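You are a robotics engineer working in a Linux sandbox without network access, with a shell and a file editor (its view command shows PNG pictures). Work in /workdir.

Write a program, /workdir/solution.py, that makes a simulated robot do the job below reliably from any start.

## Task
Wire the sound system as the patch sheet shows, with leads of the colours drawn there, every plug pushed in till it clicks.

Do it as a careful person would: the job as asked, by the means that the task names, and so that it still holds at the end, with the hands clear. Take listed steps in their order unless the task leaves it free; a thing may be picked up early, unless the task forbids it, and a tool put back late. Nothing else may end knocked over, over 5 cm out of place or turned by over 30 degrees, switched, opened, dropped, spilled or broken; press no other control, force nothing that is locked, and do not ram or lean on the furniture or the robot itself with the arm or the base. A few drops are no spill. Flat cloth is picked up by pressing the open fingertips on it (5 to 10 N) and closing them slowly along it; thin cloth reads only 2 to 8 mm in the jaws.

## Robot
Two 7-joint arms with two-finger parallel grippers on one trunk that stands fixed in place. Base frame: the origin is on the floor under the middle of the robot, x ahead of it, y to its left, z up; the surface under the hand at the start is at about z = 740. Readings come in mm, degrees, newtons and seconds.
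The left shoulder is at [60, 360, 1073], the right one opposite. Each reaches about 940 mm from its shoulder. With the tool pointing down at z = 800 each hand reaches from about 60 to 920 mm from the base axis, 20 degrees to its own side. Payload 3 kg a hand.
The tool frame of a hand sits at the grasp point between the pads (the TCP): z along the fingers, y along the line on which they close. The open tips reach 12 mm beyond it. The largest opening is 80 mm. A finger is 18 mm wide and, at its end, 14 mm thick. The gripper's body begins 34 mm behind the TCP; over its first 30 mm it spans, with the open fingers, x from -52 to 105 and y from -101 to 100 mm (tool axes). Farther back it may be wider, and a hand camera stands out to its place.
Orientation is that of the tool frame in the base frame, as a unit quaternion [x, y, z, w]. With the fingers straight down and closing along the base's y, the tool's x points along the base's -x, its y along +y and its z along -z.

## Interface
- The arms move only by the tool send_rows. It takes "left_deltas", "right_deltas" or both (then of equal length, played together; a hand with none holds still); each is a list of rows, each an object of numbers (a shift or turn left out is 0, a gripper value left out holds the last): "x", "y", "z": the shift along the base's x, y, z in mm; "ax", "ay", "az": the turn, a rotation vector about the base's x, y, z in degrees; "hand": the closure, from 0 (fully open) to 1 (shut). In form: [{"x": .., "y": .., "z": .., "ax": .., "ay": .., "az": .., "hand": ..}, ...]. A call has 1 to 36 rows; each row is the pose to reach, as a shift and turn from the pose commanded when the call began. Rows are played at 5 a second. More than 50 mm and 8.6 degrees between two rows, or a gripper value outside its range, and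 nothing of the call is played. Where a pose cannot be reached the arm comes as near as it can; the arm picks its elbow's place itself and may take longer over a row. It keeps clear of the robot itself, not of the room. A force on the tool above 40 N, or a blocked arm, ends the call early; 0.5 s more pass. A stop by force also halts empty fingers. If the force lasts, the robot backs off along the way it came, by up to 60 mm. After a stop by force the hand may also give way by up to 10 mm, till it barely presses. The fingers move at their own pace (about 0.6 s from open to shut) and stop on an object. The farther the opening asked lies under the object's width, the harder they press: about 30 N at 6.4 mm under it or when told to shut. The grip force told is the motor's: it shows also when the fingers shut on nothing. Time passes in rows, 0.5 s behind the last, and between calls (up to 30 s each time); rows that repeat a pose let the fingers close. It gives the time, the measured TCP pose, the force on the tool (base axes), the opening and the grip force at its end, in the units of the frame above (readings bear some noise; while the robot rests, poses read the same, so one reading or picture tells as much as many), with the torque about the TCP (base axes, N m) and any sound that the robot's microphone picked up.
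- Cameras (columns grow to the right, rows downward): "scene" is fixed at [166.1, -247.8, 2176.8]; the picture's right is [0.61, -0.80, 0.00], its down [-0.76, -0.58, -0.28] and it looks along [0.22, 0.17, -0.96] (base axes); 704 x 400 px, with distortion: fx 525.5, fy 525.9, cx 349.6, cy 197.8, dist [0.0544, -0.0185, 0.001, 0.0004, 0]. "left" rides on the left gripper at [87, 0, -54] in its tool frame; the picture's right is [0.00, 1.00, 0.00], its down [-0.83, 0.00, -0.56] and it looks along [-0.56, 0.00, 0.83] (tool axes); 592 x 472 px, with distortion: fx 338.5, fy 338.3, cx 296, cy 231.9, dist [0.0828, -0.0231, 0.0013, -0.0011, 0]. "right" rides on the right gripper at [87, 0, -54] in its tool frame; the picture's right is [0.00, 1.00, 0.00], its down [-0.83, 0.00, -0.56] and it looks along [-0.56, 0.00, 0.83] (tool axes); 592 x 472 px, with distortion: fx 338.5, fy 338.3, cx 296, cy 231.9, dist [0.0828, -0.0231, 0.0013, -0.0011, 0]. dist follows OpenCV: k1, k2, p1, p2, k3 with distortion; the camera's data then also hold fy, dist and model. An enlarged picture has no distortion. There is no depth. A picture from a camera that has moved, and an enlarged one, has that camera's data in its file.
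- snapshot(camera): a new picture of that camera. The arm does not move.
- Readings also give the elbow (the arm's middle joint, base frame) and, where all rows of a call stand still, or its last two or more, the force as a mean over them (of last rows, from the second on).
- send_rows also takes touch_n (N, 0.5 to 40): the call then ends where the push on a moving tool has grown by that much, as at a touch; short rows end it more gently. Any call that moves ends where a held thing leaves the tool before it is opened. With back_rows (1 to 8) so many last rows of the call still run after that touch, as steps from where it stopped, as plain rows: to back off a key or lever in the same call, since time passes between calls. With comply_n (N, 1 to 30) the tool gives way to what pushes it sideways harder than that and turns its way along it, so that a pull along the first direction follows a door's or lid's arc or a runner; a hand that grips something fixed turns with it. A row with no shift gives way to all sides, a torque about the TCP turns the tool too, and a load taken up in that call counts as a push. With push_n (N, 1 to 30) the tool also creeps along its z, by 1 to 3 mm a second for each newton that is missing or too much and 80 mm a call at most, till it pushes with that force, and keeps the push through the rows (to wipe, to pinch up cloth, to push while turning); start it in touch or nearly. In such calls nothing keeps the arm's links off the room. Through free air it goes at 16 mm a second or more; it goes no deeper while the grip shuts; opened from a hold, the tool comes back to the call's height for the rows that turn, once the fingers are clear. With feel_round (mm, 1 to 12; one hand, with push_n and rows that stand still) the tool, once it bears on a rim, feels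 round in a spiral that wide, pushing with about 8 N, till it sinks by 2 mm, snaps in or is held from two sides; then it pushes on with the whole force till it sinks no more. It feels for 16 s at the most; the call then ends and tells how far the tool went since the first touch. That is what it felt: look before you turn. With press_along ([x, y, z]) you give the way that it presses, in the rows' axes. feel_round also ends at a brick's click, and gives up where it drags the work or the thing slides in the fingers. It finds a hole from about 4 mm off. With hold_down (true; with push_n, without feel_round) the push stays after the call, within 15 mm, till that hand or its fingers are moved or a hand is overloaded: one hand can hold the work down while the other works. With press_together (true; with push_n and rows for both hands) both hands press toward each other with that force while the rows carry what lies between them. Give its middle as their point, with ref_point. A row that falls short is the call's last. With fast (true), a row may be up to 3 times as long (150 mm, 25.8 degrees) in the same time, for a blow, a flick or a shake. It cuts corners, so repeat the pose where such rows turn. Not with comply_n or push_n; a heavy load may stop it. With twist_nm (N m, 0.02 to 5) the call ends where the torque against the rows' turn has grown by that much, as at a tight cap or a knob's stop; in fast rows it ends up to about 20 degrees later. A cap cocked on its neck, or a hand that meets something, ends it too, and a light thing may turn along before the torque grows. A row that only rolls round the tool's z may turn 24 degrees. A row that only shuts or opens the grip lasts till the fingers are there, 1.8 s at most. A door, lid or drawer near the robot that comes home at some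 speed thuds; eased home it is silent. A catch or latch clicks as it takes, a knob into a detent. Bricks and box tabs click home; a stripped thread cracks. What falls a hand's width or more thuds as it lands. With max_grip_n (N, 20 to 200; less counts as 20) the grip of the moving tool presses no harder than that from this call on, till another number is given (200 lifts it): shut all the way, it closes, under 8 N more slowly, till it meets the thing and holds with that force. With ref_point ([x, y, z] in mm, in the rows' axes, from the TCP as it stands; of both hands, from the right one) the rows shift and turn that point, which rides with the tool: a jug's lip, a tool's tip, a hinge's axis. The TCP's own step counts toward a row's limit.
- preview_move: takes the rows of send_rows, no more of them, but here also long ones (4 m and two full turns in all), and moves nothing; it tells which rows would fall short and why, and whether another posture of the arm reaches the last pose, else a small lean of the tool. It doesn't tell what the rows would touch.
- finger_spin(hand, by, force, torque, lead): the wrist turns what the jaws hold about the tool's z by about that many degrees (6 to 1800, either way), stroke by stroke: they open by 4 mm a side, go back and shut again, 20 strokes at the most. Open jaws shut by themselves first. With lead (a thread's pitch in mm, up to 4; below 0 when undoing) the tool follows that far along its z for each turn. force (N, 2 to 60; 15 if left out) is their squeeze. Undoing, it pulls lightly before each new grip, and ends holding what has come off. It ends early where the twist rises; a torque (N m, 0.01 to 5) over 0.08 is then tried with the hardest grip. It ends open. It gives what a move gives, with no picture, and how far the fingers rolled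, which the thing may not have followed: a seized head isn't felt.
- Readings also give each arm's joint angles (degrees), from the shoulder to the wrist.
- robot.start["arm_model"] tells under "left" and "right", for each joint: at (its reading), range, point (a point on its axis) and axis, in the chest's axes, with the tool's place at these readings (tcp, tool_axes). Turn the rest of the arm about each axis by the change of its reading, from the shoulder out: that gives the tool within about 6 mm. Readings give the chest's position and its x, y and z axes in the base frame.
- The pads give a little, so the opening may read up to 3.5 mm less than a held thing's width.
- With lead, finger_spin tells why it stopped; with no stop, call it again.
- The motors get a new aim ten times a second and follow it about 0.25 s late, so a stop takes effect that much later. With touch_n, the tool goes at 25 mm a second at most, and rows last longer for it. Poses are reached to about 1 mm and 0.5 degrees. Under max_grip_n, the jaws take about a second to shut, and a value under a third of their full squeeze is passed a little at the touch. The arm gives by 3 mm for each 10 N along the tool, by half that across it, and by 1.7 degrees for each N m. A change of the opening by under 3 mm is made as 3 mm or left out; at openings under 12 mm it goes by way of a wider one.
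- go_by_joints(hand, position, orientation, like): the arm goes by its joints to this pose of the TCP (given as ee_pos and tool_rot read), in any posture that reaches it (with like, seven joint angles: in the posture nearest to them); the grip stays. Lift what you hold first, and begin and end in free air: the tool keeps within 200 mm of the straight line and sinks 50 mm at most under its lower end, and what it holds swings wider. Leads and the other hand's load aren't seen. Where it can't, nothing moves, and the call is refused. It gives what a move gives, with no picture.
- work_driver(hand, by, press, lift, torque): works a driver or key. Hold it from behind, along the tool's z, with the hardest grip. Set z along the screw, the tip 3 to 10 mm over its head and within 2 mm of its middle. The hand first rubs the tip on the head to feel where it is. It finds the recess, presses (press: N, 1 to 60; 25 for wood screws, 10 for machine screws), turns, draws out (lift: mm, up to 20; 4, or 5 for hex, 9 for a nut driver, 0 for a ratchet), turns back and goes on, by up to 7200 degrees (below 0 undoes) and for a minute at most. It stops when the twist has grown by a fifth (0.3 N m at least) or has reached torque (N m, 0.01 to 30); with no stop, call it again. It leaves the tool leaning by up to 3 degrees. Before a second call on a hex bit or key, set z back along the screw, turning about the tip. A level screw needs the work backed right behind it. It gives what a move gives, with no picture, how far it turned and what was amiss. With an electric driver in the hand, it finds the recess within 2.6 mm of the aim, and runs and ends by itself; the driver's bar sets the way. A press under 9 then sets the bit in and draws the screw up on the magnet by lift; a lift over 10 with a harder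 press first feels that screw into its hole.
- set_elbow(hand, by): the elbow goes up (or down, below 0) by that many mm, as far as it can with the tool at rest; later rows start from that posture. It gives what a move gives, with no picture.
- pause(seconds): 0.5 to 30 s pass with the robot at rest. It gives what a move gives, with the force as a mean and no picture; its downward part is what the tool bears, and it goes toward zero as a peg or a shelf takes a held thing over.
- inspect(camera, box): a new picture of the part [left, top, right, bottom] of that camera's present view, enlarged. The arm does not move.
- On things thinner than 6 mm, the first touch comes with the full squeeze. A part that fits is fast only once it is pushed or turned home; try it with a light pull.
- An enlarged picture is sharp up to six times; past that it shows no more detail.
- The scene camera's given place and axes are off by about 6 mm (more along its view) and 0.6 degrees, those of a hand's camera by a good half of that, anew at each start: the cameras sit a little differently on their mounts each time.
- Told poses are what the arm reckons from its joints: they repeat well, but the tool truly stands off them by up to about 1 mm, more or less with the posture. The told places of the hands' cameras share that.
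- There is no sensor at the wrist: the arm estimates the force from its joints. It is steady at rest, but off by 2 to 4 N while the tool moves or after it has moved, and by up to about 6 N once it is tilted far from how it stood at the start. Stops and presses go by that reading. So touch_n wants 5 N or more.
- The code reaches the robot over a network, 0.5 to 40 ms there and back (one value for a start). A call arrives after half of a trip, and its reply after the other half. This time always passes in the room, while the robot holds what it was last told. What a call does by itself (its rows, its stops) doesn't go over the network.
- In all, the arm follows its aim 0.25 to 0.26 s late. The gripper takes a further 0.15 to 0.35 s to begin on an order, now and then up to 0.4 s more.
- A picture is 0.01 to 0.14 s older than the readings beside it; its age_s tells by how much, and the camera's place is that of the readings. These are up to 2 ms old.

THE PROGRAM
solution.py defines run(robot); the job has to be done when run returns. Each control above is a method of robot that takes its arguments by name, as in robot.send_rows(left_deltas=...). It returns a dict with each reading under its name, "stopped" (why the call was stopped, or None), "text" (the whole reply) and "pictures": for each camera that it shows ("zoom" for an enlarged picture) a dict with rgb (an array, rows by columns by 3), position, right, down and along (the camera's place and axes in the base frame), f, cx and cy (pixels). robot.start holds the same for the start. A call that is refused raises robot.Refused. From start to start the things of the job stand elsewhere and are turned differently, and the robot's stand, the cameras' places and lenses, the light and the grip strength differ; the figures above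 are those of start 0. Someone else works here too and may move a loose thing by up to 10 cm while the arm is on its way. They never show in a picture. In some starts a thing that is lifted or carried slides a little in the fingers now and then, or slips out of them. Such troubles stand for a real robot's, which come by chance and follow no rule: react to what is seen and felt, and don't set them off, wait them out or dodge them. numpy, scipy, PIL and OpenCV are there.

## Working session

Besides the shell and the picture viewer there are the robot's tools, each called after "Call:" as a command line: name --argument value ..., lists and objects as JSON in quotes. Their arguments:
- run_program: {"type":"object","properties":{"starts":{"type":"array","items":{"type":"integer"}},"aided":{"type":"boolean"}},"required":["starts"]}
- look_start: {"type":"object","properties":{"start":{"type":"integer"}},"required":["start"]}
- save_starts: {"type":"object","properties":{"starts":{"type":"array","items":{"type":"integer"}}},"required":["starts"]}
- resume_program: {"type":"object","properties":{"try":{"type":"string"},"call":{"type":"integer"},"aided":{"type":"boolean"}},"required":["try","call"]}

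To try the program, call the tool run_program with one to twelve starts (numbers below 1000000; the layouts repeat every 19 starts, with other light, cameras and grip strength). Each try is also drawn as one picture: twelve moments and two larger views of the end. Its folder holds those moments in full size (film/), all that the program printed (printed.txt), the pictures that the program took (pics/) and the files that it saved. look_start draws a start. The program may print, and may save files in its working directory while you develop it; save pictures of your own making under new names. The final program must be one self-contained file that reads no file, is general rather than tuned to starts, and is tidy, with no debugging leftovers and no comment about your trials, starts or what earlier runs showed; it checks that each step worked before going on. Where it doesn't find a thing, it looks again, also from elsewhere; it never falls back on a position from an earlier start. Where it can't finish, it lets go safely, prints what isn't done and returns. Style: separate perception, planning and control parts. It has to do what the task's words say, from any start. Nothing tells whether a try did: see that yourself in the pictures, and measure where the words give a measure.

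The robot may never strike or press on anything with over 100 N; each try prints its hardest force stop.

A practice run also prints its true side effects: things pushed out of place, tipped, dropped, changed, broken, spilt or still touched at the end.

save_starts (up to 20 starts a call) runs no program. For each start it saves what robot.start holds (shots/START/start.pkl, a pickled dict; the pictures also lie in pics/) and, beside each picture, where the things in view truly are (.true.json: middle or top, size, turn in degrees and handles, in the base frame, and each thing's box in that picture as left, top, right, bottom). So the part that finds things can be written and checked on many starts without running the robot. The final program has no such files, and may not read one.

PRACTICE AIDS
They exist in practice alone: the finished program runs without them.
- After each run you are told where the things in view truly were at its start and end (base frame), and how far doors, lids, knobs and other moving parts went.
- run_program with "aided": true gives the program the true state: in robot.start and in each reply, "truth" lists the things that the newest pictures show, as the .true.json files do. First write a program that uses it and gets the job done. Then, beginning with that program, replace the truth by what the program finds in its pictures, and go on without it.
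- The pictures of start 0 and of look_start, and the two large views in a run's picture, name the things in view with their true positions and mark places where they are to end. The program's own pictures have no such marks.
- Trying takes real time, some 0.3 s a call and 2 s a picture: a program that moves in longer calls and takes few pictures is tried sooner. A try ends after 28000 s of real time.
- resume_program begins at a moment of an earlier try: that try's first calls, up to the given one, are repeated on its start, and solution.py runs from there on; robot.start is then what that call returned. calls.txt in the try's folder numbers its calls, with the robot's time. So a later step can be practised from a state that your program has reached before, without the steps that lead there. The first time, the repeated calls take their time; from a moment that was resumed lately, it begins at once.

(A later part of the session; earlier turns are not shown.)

View /workdir/runs/043_start23/film.png

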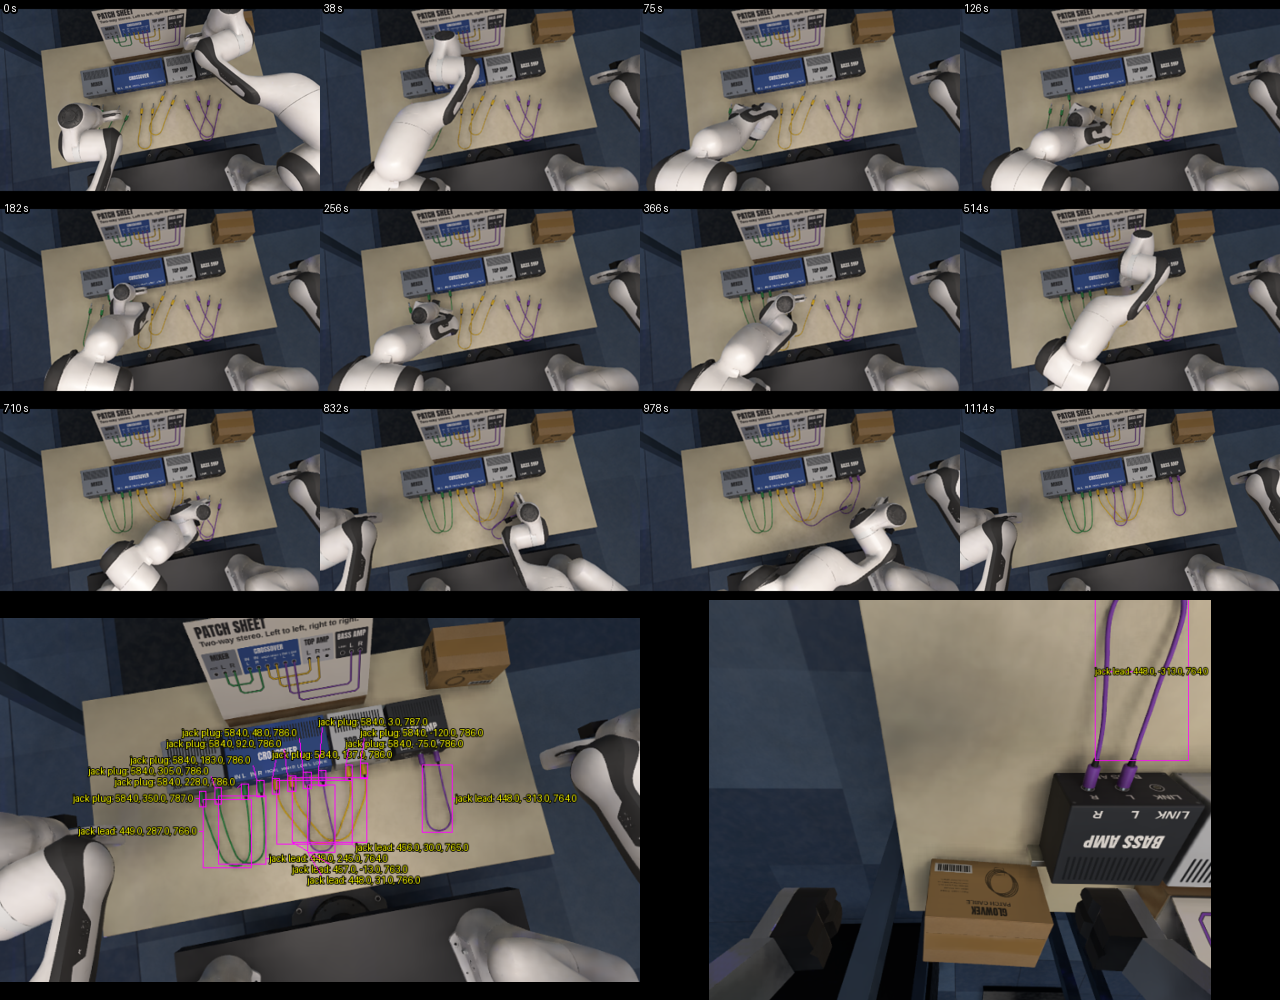

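```bash
cd /workdir; cp -r src src_v9; wc -l src/*; cat src/z_job.py
```

```text
   254 src/a_base.py
   194 src/b_row.py
   118 src/c_sheet.py
   436 src/d_leads.py
    63 src/dbg.py
   316 src/e_plan.py
   156 src/y_arm.py
   513 src/z_job.py
  2050 total
# ----------------------------------------------------------------------------------------------
# Control: the job
# ----------------------------------------------------------------------------------------------

CLEAR_Z = TABLE_Z + UNIT_HEIGHT + 45.0
CARRY_Z = TABLE_Z + SOCKET_HEIGHT + 36.0
PIN_LENGTH = TIP_AT - SHOULDER_AT
SEATED_OPENING = 25.0         # clears a barrel, and fits between its neighbours
SEATED_GAP = 3.5              # a plug that seems to stand out by more isn't home
BARREL_WIDTHS = 11.0, 18.5    # what the fingers read when they hold a barrel


class Job:
    """Wires the units, one plug at a time, and decides each step from a new look."""
    ROUNDS = 3
    STEPS = 16                # for each colour in a round
    SOCKET_VIEWS = (((170, 0, 10, 260), (-330, 0, 10, 260)),        # left of the middle, yaw, tilt, distance
                    ((170, -35, 20, 200), (-300, 35, 20, 200)),
                    ((170, 30, -5, 220), (-300, -30, -5, 220)),
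                    ((-60, -15, 10, 240), (-440, 15, 5, 200)),
                    ((300, -15, 5, 200), (-80, 15, 10, 240)))

    def __init__(self, robot):
        self.arms = Arms(robot)
        self.reach = Reach(robot.start)
        self.rng = np.random.default_rng(0)
        self.row = self.sheet = self.units = None
        self.tops = []            # how each unit's top looks
        self.plugged = {}         # (unit, socket): colour
        self.unclicked = set()    # the sockets whose plugs are in but haven't clicked
        self.last_seen = {}       # colour: loose plugs
        self.bias = {hand: np.zeros(3) for hand in HANDS}       # where its plugs went home, from where they were aimed
        self.working = None       # the hand that is out over the table

    # Looking

    def rest_pose(self, hand):
        side = 1.0 if hand == "left" else -1.0
        return Pose(self.reach.shoulders[hand] + [400.0, 150.0 * side, 0.0], tool_rotation(0.0, 0.0))

    def go_to(self, hand, pose, opening=FULL_OPENING):
        """Moves an empty hand through free air. An arm that jams on the way sets out anew from its place of rest."""
        unhindered = self.arms.move(hand, pose, opening=opening, rest=1)
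        if unhindered and np.linalg.norm(self.arms.pose(hand).position - pose.position) > 70:
            self.arms.unwind(hand, self.rest_pose(hand))
            self.arms.move(hand, pose, opening=opening, rest=1)

    def take_turn(self, hand):
        """Sends the other hand out of the way."""
        for other in HANDS:
            if other != hand and self.working in (other, None):
                self.arms.rise(other, CLEAR_Z + 60)
                self.go_to(other, self.rest_pose(other))
        self.working = hand

    def look_from(self, pose, hand=None):
        if hand is None:
            easy = self.working and self.reach.strain(self.working, pose) < 0.9
            hand = self.working if easy else self.reach.best_hand(pose)
        self.take_turn(hand)
        self.go_to(hand, pose)
        if self.arms.opening(hand) < FULL_OPENING - 3:
            self.arms.move(hand, opening=FULL_OPENING)
        if pose.position[2] > TABLE_Z + 280 and self.arms.drifted(hand):
            self.arms.unwind(hand, self.arms.aim[hand])
        return self.arms.look(hand)

    def look_with_both(self, poses):
        self.working = None
        self.arms.follow({hand: [pose] for hand, pose in zip(HANDS, poses)}, opening=FULL_OPENING, rest=1)
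        return [self.arms.look(hand) for hand in HANDS]

    def socket_place(self, label):
        return self.units[label[0]].socket(label[1])

    def find_row(self):
        for ahead, left in ((560, 80), (620, 180), (520, -20)):
            self.row = find_row(self.look_with_both(
                [viewing_pose(np.array([ahead, left + side, TABLE_Z]), 0, -22, 430) for side in (210, -210)]))
            if self.row:
                return True
        return False

    def read_sheet(self):
        for left, tilt, distance in ((-110, 25, 470), (-20, 20, 500), (-190, 28, 450), (-110, 15, 520)):
            view = self.look_from(viewing_pose(self.row.point(left, -200, 150), self.row.yaw, tilt, distance))
            box = sheet_box(view)
            readings = [read_sheet(view), box and read_sheet(self.arms.look(self.working, box))]
            print('sheet', box, readings)  #D
            self.sheet = readings[1] or readings[0]
            if self.sheet:
                return True
        return False

    def find_sockets(self):
        """Finds every socket and, from the same pictures, how the cameras sit on the hands."""
        sightings = []
        for shift in (0, 50, -50):
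            for places in self.SOCKET_VIEWS:
                views = self.look_with_both([
                    viewing_pose(self.row.point(left + shift, 0, SOCKET_HEIGHT), self.row.yaw + yaw, tilt, distance)
                    for left, yaw, tilt, distance in places])
                sightings += [(hand, view, *ring) for hand, view in zip(HANDS, views)
                              for ring in find_rings(view, self.row, TABLE_Z + SOCKET_HEIGHT)]
            labels = sightings and group_sockets(np.array([s[3] for s in sightings]), self.row, self.sheet.counts)
            if labels:
                mounts, units, misfit = adjust([sightings[k] + (label,) for k, label in labels.items()],
                                               self.sheet.counts, self.row)
                print('adjust', len(sightings), len(labels), misfit, mounts, *units, sep='\n  ')  #D
                if misfit < 1.0:
                    self.arms.mount, self.units = mounts, units
                    widest = max(units, key=lambda box: box.count)
                    self.row = widest.front()
                    return True
        return False

    def look_down_on(self, box, distance=290):
        return self.look_from(viewing_pose(box.middle - 30 * heading(box.yaw), box.yaw, -24, distance))

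    def learn_table(self):
        """Notes how far the table reaches, and what the units look like from above."""
        view = self.look_from(viewing_pose(self.row.point(0, 170), self.row.yaw, -25, 420))
        self.row.depth = table_depth(view, self.row)
        self.tops = [unit_top(self.look_down_on(box), box) for box in self.units]
        print('DEPTH', self.row.depth)  #D

    def track_unit(self, number):
        """Follows a unit, which is loose, to where it stands now. Gives a near view of it from above."""
        for distance in (290, 290, 400, 290):
            box = self.units[number]
            view = self.look_down_on(box, distance)
            found = find_top(view, box, self.tops[number])
            self.units[number] = found or box
            if not found or np.linalg.norm(found.middle - box.middle) > 2.5: print('TRACK', number, found and (found.middle - box.middle, found.yaw - box.yaw))  #D
            if found and distance < 300 and np.linalg.norm(found.middle - box.middle) < 30:
                break
        return view

    def locate(self, label, hand=None):
        """Measures a socket anew. Returns whether it was seen, and so is empty."""
        number, index = label
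        for attempt, yaw in enumerate((0, 0, 25, -25)):
            if attempt == 1:
                self.track_unit(number)
            box = self.units[number]
            view = self.look_from(viewing_pose(box.socket(index), box.yaw + yaw, 8, 215), hand)
            places = [place for _, place in find_rings(view, box.front(), box.middle[2], range(-20, 21, 10))]
            free = [k for k in range(box.count) if (number, k) not in self.plugged or k == index]
            moved, seen = refit_unit(box, places, free)
            print('locate', label, sorted(seen), (moved.socket(index) - box.socket(index)).round(1), round(moved.yaw, 1))  #D
            if index in seen and (attempt or np.linalg.norm(moved.middle - box.middle) < 6):
                self.units[number] = moved
                return True
        return False

    def map_of(self, view, middle, size):
        return map_table(view, self.sheet.hues, self.row, self.units, middle, size, 1.0)

    def scan(self, colour, count, begun):
        """Finds the count unfinished leads of a colour; begun are the sockets that hold one end of such a lead.

        Gives the leads, and for those sockets their leads with the loose plug first.
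        """
        before = self.last_seen.get(colour, [])
        sockets = begun if before else [end for link in self.open_links(colour) for end in link.ends]
        marks = self.row.left([plug.position for plug in before] + [self.socket_place(label) for label in sockets])
        middle, best = (min(marks) + max(marks)) / 2, (-np.inf, [], {})
        for shift, back in ((0, 150), (-110, 200), (110, 200), (-260, 170), (260, 170)):
            view = self.look_from(viewing_pose(self.row.point(middle + shift, back), self.row.yaw, -25, 420))
            table = self.map_of(view, self.row.point(middle + shift, 220, LYING_HEIGHT), (480, 800))
            seated = {label: table.as_seen(seated_plug(self.units[label[0]], label[1], colour))
                      for label, tint in self.plugged.items() if tint == colour}
            loose = [plug for plug in table.find_plugs(colour) if not any(map(plug.overlaps, seated.values()))]
            anchors = {label: seated[label] for label in begun}
            certainty, leads = sort_out(table, list(anchors.values()), loose[:2 * count + 1], count, before)
            DBG.scan(self, view, colour, begun, list(anchors.values()) + loose, leads, certainty)  #D
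            if certainty > best[0]:
                best = certainty, leads, anchors
            if certainty > 5.0:
                break
        _, leads, anchors = best
        self.last_seen[colour] = [plug for lead in leads for plug in lead.plugs if plug not in anchors.values()]
        return leads, {label: lead.reversed() if lead.plugs[0] is anchor else lead
                       for label, anchor in anchors.items() for lead in leads if anchor in lead.plugs}

    def survey(self, lead, hand):
        """Three nearer looks at the lead's first plug and what is round it."""
        plug = lead.plugs[0]
        inward = max(self.row.before(plug.point(-35)) + 60 - self.row.depth, 0.0) * heading(self.row.yaw)
        target = plug.point(-35) + inward
        sides = [[viewing_pose(target, self.row.yaw + side * yaw, tilt, 320)
                  for yaw, tilt in ((45, 0), (60, 0), (75, 0), (60, -10), (75, -12))] for side in (1, -1)]
        poses = [self.reach.first_within(hand, side) for side in sides]
        views = [self.look_from(pose, hand) for pose in poses + [viewing_pose(target, self.row.yaw, -29, 320)]]
        DBG.close(self, views, lead)  #D
        relief = Relief([self.map_of(view, plug.point(-55) + inward, (400, 400)) for view in views])
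        return Surroundings(relief, lead, self.row, self.units, self.plugged)

    def measure_seats(self, labels):
        """How far the plugs in these sockets are from where they should be; None for those that don't show."""
        shifts = {}
        for number in sorted({number for number, _ in labels}):
            view = self.track_unit(number)
            DBG.save('seat', dict(DBG.state(self, view), number=number))  #D
            shifts.update({label: seat_shift(view, self.sheet.hues, self.units[number], label[1], self.plugged[label])
                           for label in labels if label[0] == number})
        shifts and print('SEATS', {k: v if v is None else v[:2].round(1).tolist() for k, v in shifts.items()})  #D
        return shifts

    # Handling

    def take(self, hand, grasp, widths):
        """Goes down, closes the fingers and tells whether they hold something of such a width."""
        self.take_turn(hand)
        pose = grasp.pose()
        above = pose.shifted(grasp.gate + (CLEAR_Z - pose.position[2]) * UP)
        self.go_to(hand, above, 0.0 if grasp.hover else grasp.opening)
        width = 0.0
        if self.slide_in(hand, grasp) and self.arms.come_down(hand, pose, grasp.opening):
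            width = self.arms.grip(hand)
        if widths[0] < width < widths[1]:
            return True
        print('MISSED', self.arms.opening(hand), (self.arms.pose(hand).position - pose.position).round(1))  #D
        self.let_go(hand, max(grasp.opening, width + 9))
        return False

    def let_go(self, hand, opening):
        place = self.arms.pose(hand).position
        leaning = self.row.before(place) < 200 and self.reach.from_shoulders(place) > 380
        self.arms.withdraw(hand, opening, heading(self.row.yaw), 0.2 * leaning, self.sheet.hues)

    def slide_in(self, hand, grasp):
        """Comes in by the grasp's gate, if it has one, and opens the fingers. Returns whether the way was free."""
        if not grasp.hover:
            return True
        over = grasp.pose().shifted((TABLE_Z + grasp.hover + FINGERTIP - grasp.position[2]) * UP)
        return (self.arms.come_down(hand, over.shifted(grasp.gate))
                and self.arms.move(hand, over, stride=5.0, touch_n=12.0)
                and self.arms.move(hand, opening=grasp.opening))

    def fetch(self, near, anchor):
        """Draws a plug that can't be taken where it lies into the open. Returns whether there was a way."""
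        plan = near.fetch_plan(self.reach, anchor, self.rng)
        print('FETCH', plan and (plan[0], 'to', plan[1].position.round(), 'lift', round(plan[2]), 'cost', round(near.cost), 'turn', near.turn, near.pred.round()))  #D
        if plan is None:
            return False
        grasp, goal, lift = plan
        hand = self.reach.best_hand(grasp.pose(), goal)
        if self.take(hand, grasp, (1.5, 7.5)):
            z = TABLE_Z + lift + FINGERTIP
            way = [Pose(np.r_[pose.position[:2], z], pose.rotation) for pose in (grasp.pose(), goal)]
            if self.arms.move(hand, *way, stride=5.0, touch_n=12.0):
                self.arms.come_down(hand, goal)
            self.let_go(hand, LOOSE_OPENING)
        return True

    def holds_barrel(self, hand):
        return BARREL_WIDTHS[0] < self.arms.opening(hand) < BARREL_WIDTHS[1]

    def home_pose(self, hand, label, grasp):
        """Where the hand is once the plug that it holds is home."""
        box = self.units[label[0]]
        position = box.socket(label[1]) - (SHOULDER_AT - grasp.along) * heading(box.yaw) + grasp.height() * UP
        return Pose(position + self.bias[hand], tool_rotation(box.yaw, grasp.tilt))

    def carry(self, hand, grasp, home, way):
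        """Lifts the plug over the others and brings it before its socket. Returns whether it got there."""
        free = grasp.pose().shifted(grasp.gate + 4 * UP)
        if grasp.gate.any():
            self.arms.move(hand, grasp.pose().shifted(4 * UP), free, stride=5.0, touch_n=12.0)
        back = max(TIP_AT + 26 - self.row.before(free.position), 0.0)
        lifted = free.shifted((CARRY_Z - free.position[2]) * UP - back * way)
        above = home.shifted((CARRY_Z - home.position[2]) * UP - (PIN_LENGTH + 22) * way)
        legs = (free.shifted(2 * UP - min(back, 6) * way), lifted, above), (home.shifted(-(PIN_LENGTH + 5) * way),)
        return self.holds_barrel(hand) and all(
            self.arms.move(hand, *leg, stride=15.0, rest=1, touch_n=12.0) and self.holds_barrel(hand) for leg in legs)

    def find_hole(self, hand, grasp, label, colour):
        """Aims the plug as it sits in the fingers, feels for the hole and pushes.

        Tells whether the plug may be in, and whether it clicked. Where the hand would meet the unit before
        the plug is home, it only sets the plug in, to be gripped anew.
        """
        def gap():
            return (home.position - self.arms.pose(hand).position) @ way

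        way = heading(self.units[label[0]].yaw)
        for radius in (4.0, 9.0):
            frame = grasp.barrel_frame(self.arms.pose(hand))
            held = grasp.corrected(*held_plug(self.arms.look(hand), frame, self.sheet.hues[colour]))
            print('SEEN', *held_plug.stat, held is not grasp and ('CORRECTED', round(held.tilt, 1), round(held.along, 1), round(held.height(), 1)))  #D
            home = self.home_pose(hand, label, held)
            cramped = held is not grasp and meets_units(home, 2 * BARREL_RADIUS, self.units, {})
            if held.tilt < -6.0 or not self.arms.move(hand, home.shifted(-(PIN_LENGTH + 5) * way), touch_n=12.0):
                break
            if self.arms.press(hand, way, 12.0 if cramped else 25.0, feel_round=radius):
                miss = self.arms.pose(hand).position - home.position
                self.bias[hand] = np.clip(self.bias[hand] + 0.5 * np.clip(miss - (miss @ way) * way, -2, 2), -2.5, 2.5)
                return True, True
            print('   gap', gap())  #D
            clicked = not cramped and gap() < PIN_LENGTH - 7 and self.work_home(hand, way)
            if clicked or gap() < (14.0 if cramped else 5.0) or not self.holds_barrel(hand):
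                return True, clicked
            self.draw_back(hand, way, PIN_LENGTH + 5 - gap())
        return False, False

    def draw_back(self, hand, way, length):
        here = Pose(self.arms.pose(hand).position, self.arms.aim[hand].rotation)
        self.arms.move(hand, here.shifted(-length * way), stride=4.0)

    def work_home(self, hand, way):
        """Pushes a plug whose pin is in, with a growing sway that frees it where it jams, till it clicks."""
        return any(self.holds_barrel(hand) and self.arms.press(hand, way, 24.0, sway) for sway in (1.5, 2.5, 3.5))

    def lay_down(self, hand, grasp, way):
        """Lays the plug down at the grasp's gate, or as far behind it as leaves room before the units."""
        self.draw_back(hand, way, 15.0)
        self.arms.rise(hand, CARRY_Z)
        place = Pose(np.r_[(grasp.position + grasp.gate)[:2], BARREL_GRIP_Z + 1], grasp.pose().rotation)
        place = place.shifted(-max(125 - self.row.before(place.position), 0.0) * way)
        self.arms.move(hand, place.shifted((CARRY_Z - place.position[2]) * UP), stride=30.0)
        self.arms.come_down(hand, place)
        self.let_go(hand, grasp.opening)

    def plug_in(self, hand, grasp, label, colour):
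        if not self.locate(label, hand) or not self.take(hand, grasp, BARREL_WIDTHS):
            return
        grasp.position = np.r_[grasp.position[:2], self.arms.pose(hand).position[2]]
        home, way = self.home_pose(hand, label, grasp), heading(self.units[label[0]].yaw)
        inside = clicked = False
        if self.carry(hand, grasp, home, way):
            DBG.held(self, hand, grasp, label)  #D
            inside, clicked = self.find_hole(hand, grasp, label, colour)
        print('PUSH', label, inside, clicked, (self.arms.pose(hand).position - home.position).round(1), self.bias[hand])  #D
        if inside:
            self.plugged[label] = colour
            moved = np.linalg.norm(self.arms.pose(hand).position - home.position) > 6.0
            self.let_go(hand, SEATED_OPENING)
            if not clicked:
                self.unclicked.add(label)
                self.check_seats([label])
            elif moved:
                self.track_unit(label[0])
        elif self.holds_barrel(hand):
            self.lay_down(hand, grasp, way)
        else:
            self.let_go(hand, SEATED_OPENING)

    def free_socket(self, label):
        del self.plugged[label]
        self.unclicked.discard(label)

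    def gap(self, label, shift):
        """How far a plug with this shift stands out of its socket."""
        return -shift @ heading(self.units[label[0]].yaw)

    def reseat(self, label, shift, give_up):
        """Grips a plug that is in a socket and pushes it home, or else draws it out. Returns whether it was there."""
        way = heading(self.units[label[0]].yaw)
        gap = self.gap(label, shift)
        grasp = Grasp(BARREL_GRIP_Z * UP, self.units[label[0]].yaw, 12.0, SEATED_OPENING, -5.0)
        hand = self.reach.best_hand(self.home_pose(HANDS[0], label, grasp))
        grasp.position = self.home_pose(hand, label, grasp).position + shift - 0.1 * max(gap, 0.0) * UP
        if not self.take(hand, grasp, BARREL_WIDTHS):
            return False
        clicked = not give_up and (self.arms.press(hand, way, 24.0) or self.work_home(hand, way))
        gap -= (self.arms.pose(hand).position - grasp.position) @ way
        print('RESEAT', label, gap, give_up, clicked, (self.arms.pose(hand).position - grasp.position).round(1))  #D
        if clicked:
            self.unclicked.discard(label)
        elif give_up or gap > 6 or label in self.unclicked:
            self.draw_back(hand, way, PIN_LENGTH + 8 - max(gap, 0.0))
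            if gap < SEATED_GAP and label not in self.unclicked and not self.arms.heard("pop"):
                self.arms.press(hand, way, 24.0)        # the unit came along, and goes back
            elif self.holds_barrel(hand):
                self.free_socket(label)
                self.lay_down(hand, grasp, way)
                return True
            else:
                self.unclicked.add(label)
        self.let_go(hand, SEATED_OPENING)
        return True

    def check_seats(self, labels):
        """Sees to the plugs that aren't home and frees the sockets that have lost theirs. Gives those still amiss."""
        def amiss(label, shift):
            return shift is None or label in self.unclicked or self.gap(label, shift) > SEATED_GAP

        unsure = []
        for label in [label for label, shift in self.measure_seats(labels).items() if amiss(label, shift)]:
            for attempt in range(4):
                shift = self.measure_seats([label])[label]
                if not amiss(label, shift):
                    break
                there = shift is not None and (attempt == 3 or self.reseat(label, shift, self.gap(label, shift) > 15))
                if not there and self.locate(label):
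                    self.free_socket(label)
                if label not in self.plugged:
                    break
            else:
                unsure.append(label)
        return unsure

    # The order of the work

    def open_links(self, colour):
        return [link for link in self.sheet.links
                if link.colour == colour and not all(end in self.plugged for end in link.ends)]

    def choices(self, colour, stuck):
        """Looks at the leads of a colour. Gives the plugs that may come next, each as its lead, socket and anchor."""
        links = self.open_links(colour)
        missing = {end: other for link in links for end, other in (link.ends, link.ends[::-1]) if end in self.plugged}
        leads, begun = self.scan(colour, len(links), list(missing))
        if missing:
            return [(lead, missing[end], self.socket_place(end) - 70 * heading(self.row.yaw))
                    for end, lead in begun.items()]
        links = [link for link in self.sheet.links if link.colour == colour]
        places = {end: self.socket_place(end) for link in links for end in link.ends}
        places.update({label: self.socket_place(label) for label in self.plugged})
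        options = first_plugs(leads, links, places, self.plugged, self.row)
        return [(lead, label, None) for cost, lead, label in options if stuck > 2 or cost < options[0][0] + 1.5]

    def step(self, colour, choices, stuck):
        """Takes a plug a step nearer to its socket. The longer the work has been stuck, the less choosy this is."""
        blocked = []
        for lead, label, anchor in choices:
            plug, partner = lead.plugs
            if stuck <= 2 and any(partner is other for other, _, _ in blocked):
                continue
            guess = Grasp(np.r_[plug.position[:2], BARREL_GRIP_Z], plug.yaw, 12.0, 0.0)
            hand = self.reach.best_hand(guess.pose(), self.home_pose(HANDS[0], label, guess))
            print('STEP', colour, label, hand, plug.position.round(), round(plug.yaw), round(self.reach.strain(hand, guess.pose(), self.home_pose(hand, label, guess)), 2), 'stuck', stuck)  #D
            near = self.survey(lead, hand)
            grasp, area = near.barrel_grasp(
                lambda grasp: self.reach.strain(hand, grasp.pose(), self.home_pose(hand, label, grasp)) < 1.05)
            print('GRASP', area, near.lies_flat, (near.plug.position - plug.position).round(1), round(near.plug.yaw - plug.yaw), round(near.plug.score, 2), grasp and round(wrap(grasp.yaw - near.plug.yaw)), grasp)  #D
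            if area <= 8.0 + 30.0 * max(stuck - 1, 0):
                return self.plug_in(hand, grasp, label, colour)
            blocked.append((plug, near, anchor))
        any(self.fetch(near, anchor) for _, near, anchor in blocked)

    def wire(self, colour):
        """Wires the leads of a colour. A lead whose second plug shows but can't be had is drawn out and begun anew."""
        stuck = 0
        for _ in range(self.STEPS):
            links, count = self.open_links(colour), len(self.plugged)
            if not links:
                break
            choices = self.choices(colour, stuck)
            begun = [end for link in links for end in link.ends if end in self.plugged]
            if stuck > 2 and not choices:
                break
            if stuck >= 6 and begun and all(lead.plugs[0].score > 0 for lead, _, _ in choices):
                self.track_unit(begun[0][0])
                self.reseat(begun[0], np.zeros(3), True)
                stuck = 0
                continue
            self.step(colour, choices, stuck)
            stuck = 0 if len(self.plugged) > count else stuck + 1
            if stuck % 3 == 2:
                self.check_seats([label for label, tint in self.plugged.items() if tint == colour])

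    def span(self, colour):
        return max(np.linalg.norm(np.subtract(*map(self.socket_place, link.ends)))
                   for link in self.sheet.links if link.colour == colour)

    def faults(self, unsure):
        """What isn't done, in words; unsure are the sockets whose plugs didn't show to be home."""
        if self.sheet is None:
            return ["nothing is wired"]
        faults = {end: "has no plug" for link in self.sheet.links for end in link.ends if end not in self.plugged}
        faults.update({label: "may not have its plug home" for label in [*unsure, *self.unclicked]})
        return [f"socket {index + 1} of unit {number + 1} {fault}" for (number, index), fault in sorted(faults.items())]

    def run(self):
        """Gives a list of what isn't done."""
        if not self.find_row():
            return ["the units were not found, so nothing is wired"]
        if not self.read_sheet():
            return ["the patch sheet could not be read, so nothing is wired"]
        if not self.find_sockets():
            return ["the sockets were not found, so nothing is wired"]
        self.learn_table()
        for _ in range(self.ROUNDS):
            for colour in sorted(range(len(self.sheet.hues)), key=self.span):
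                self.wire(colour)
            unsure = self.check_seats(list(self.plugged))
            if not self.faults([]):
                break
        DBG.end(self)  #D
        return self.faults(unsure)

    def stand_clear(self):
        for hand in HANDS:
            if self.arms.pose(hand).position[2] < CLEAR_Z + 20:
                self.let_go(hand, max(self.arms.opening(hand), SEATED_OPENING))
            self.go_to(hand, self.rest_pose(hand))


def run(robot):
    job = Job(robot)
    try:
        try:
            undone = job.run()
        except (robot.Refused, ArithmeticError, LookupError, ValueError, cv2.error) as error:
            undone = [f"the work broke off ({error!r})"] + job.faults([])
            import traceback; print('TRACEBACK', traceback.format_exc())  #D
        job.stand_clear()
    except Snagged as snag:
        undone = [f"{snag}, which stays where it is"] + job.faults([])
    print("Not done: " + "; ".join(undone) if undone else "All leads are wired.")
    DBG.finish()  #D
```

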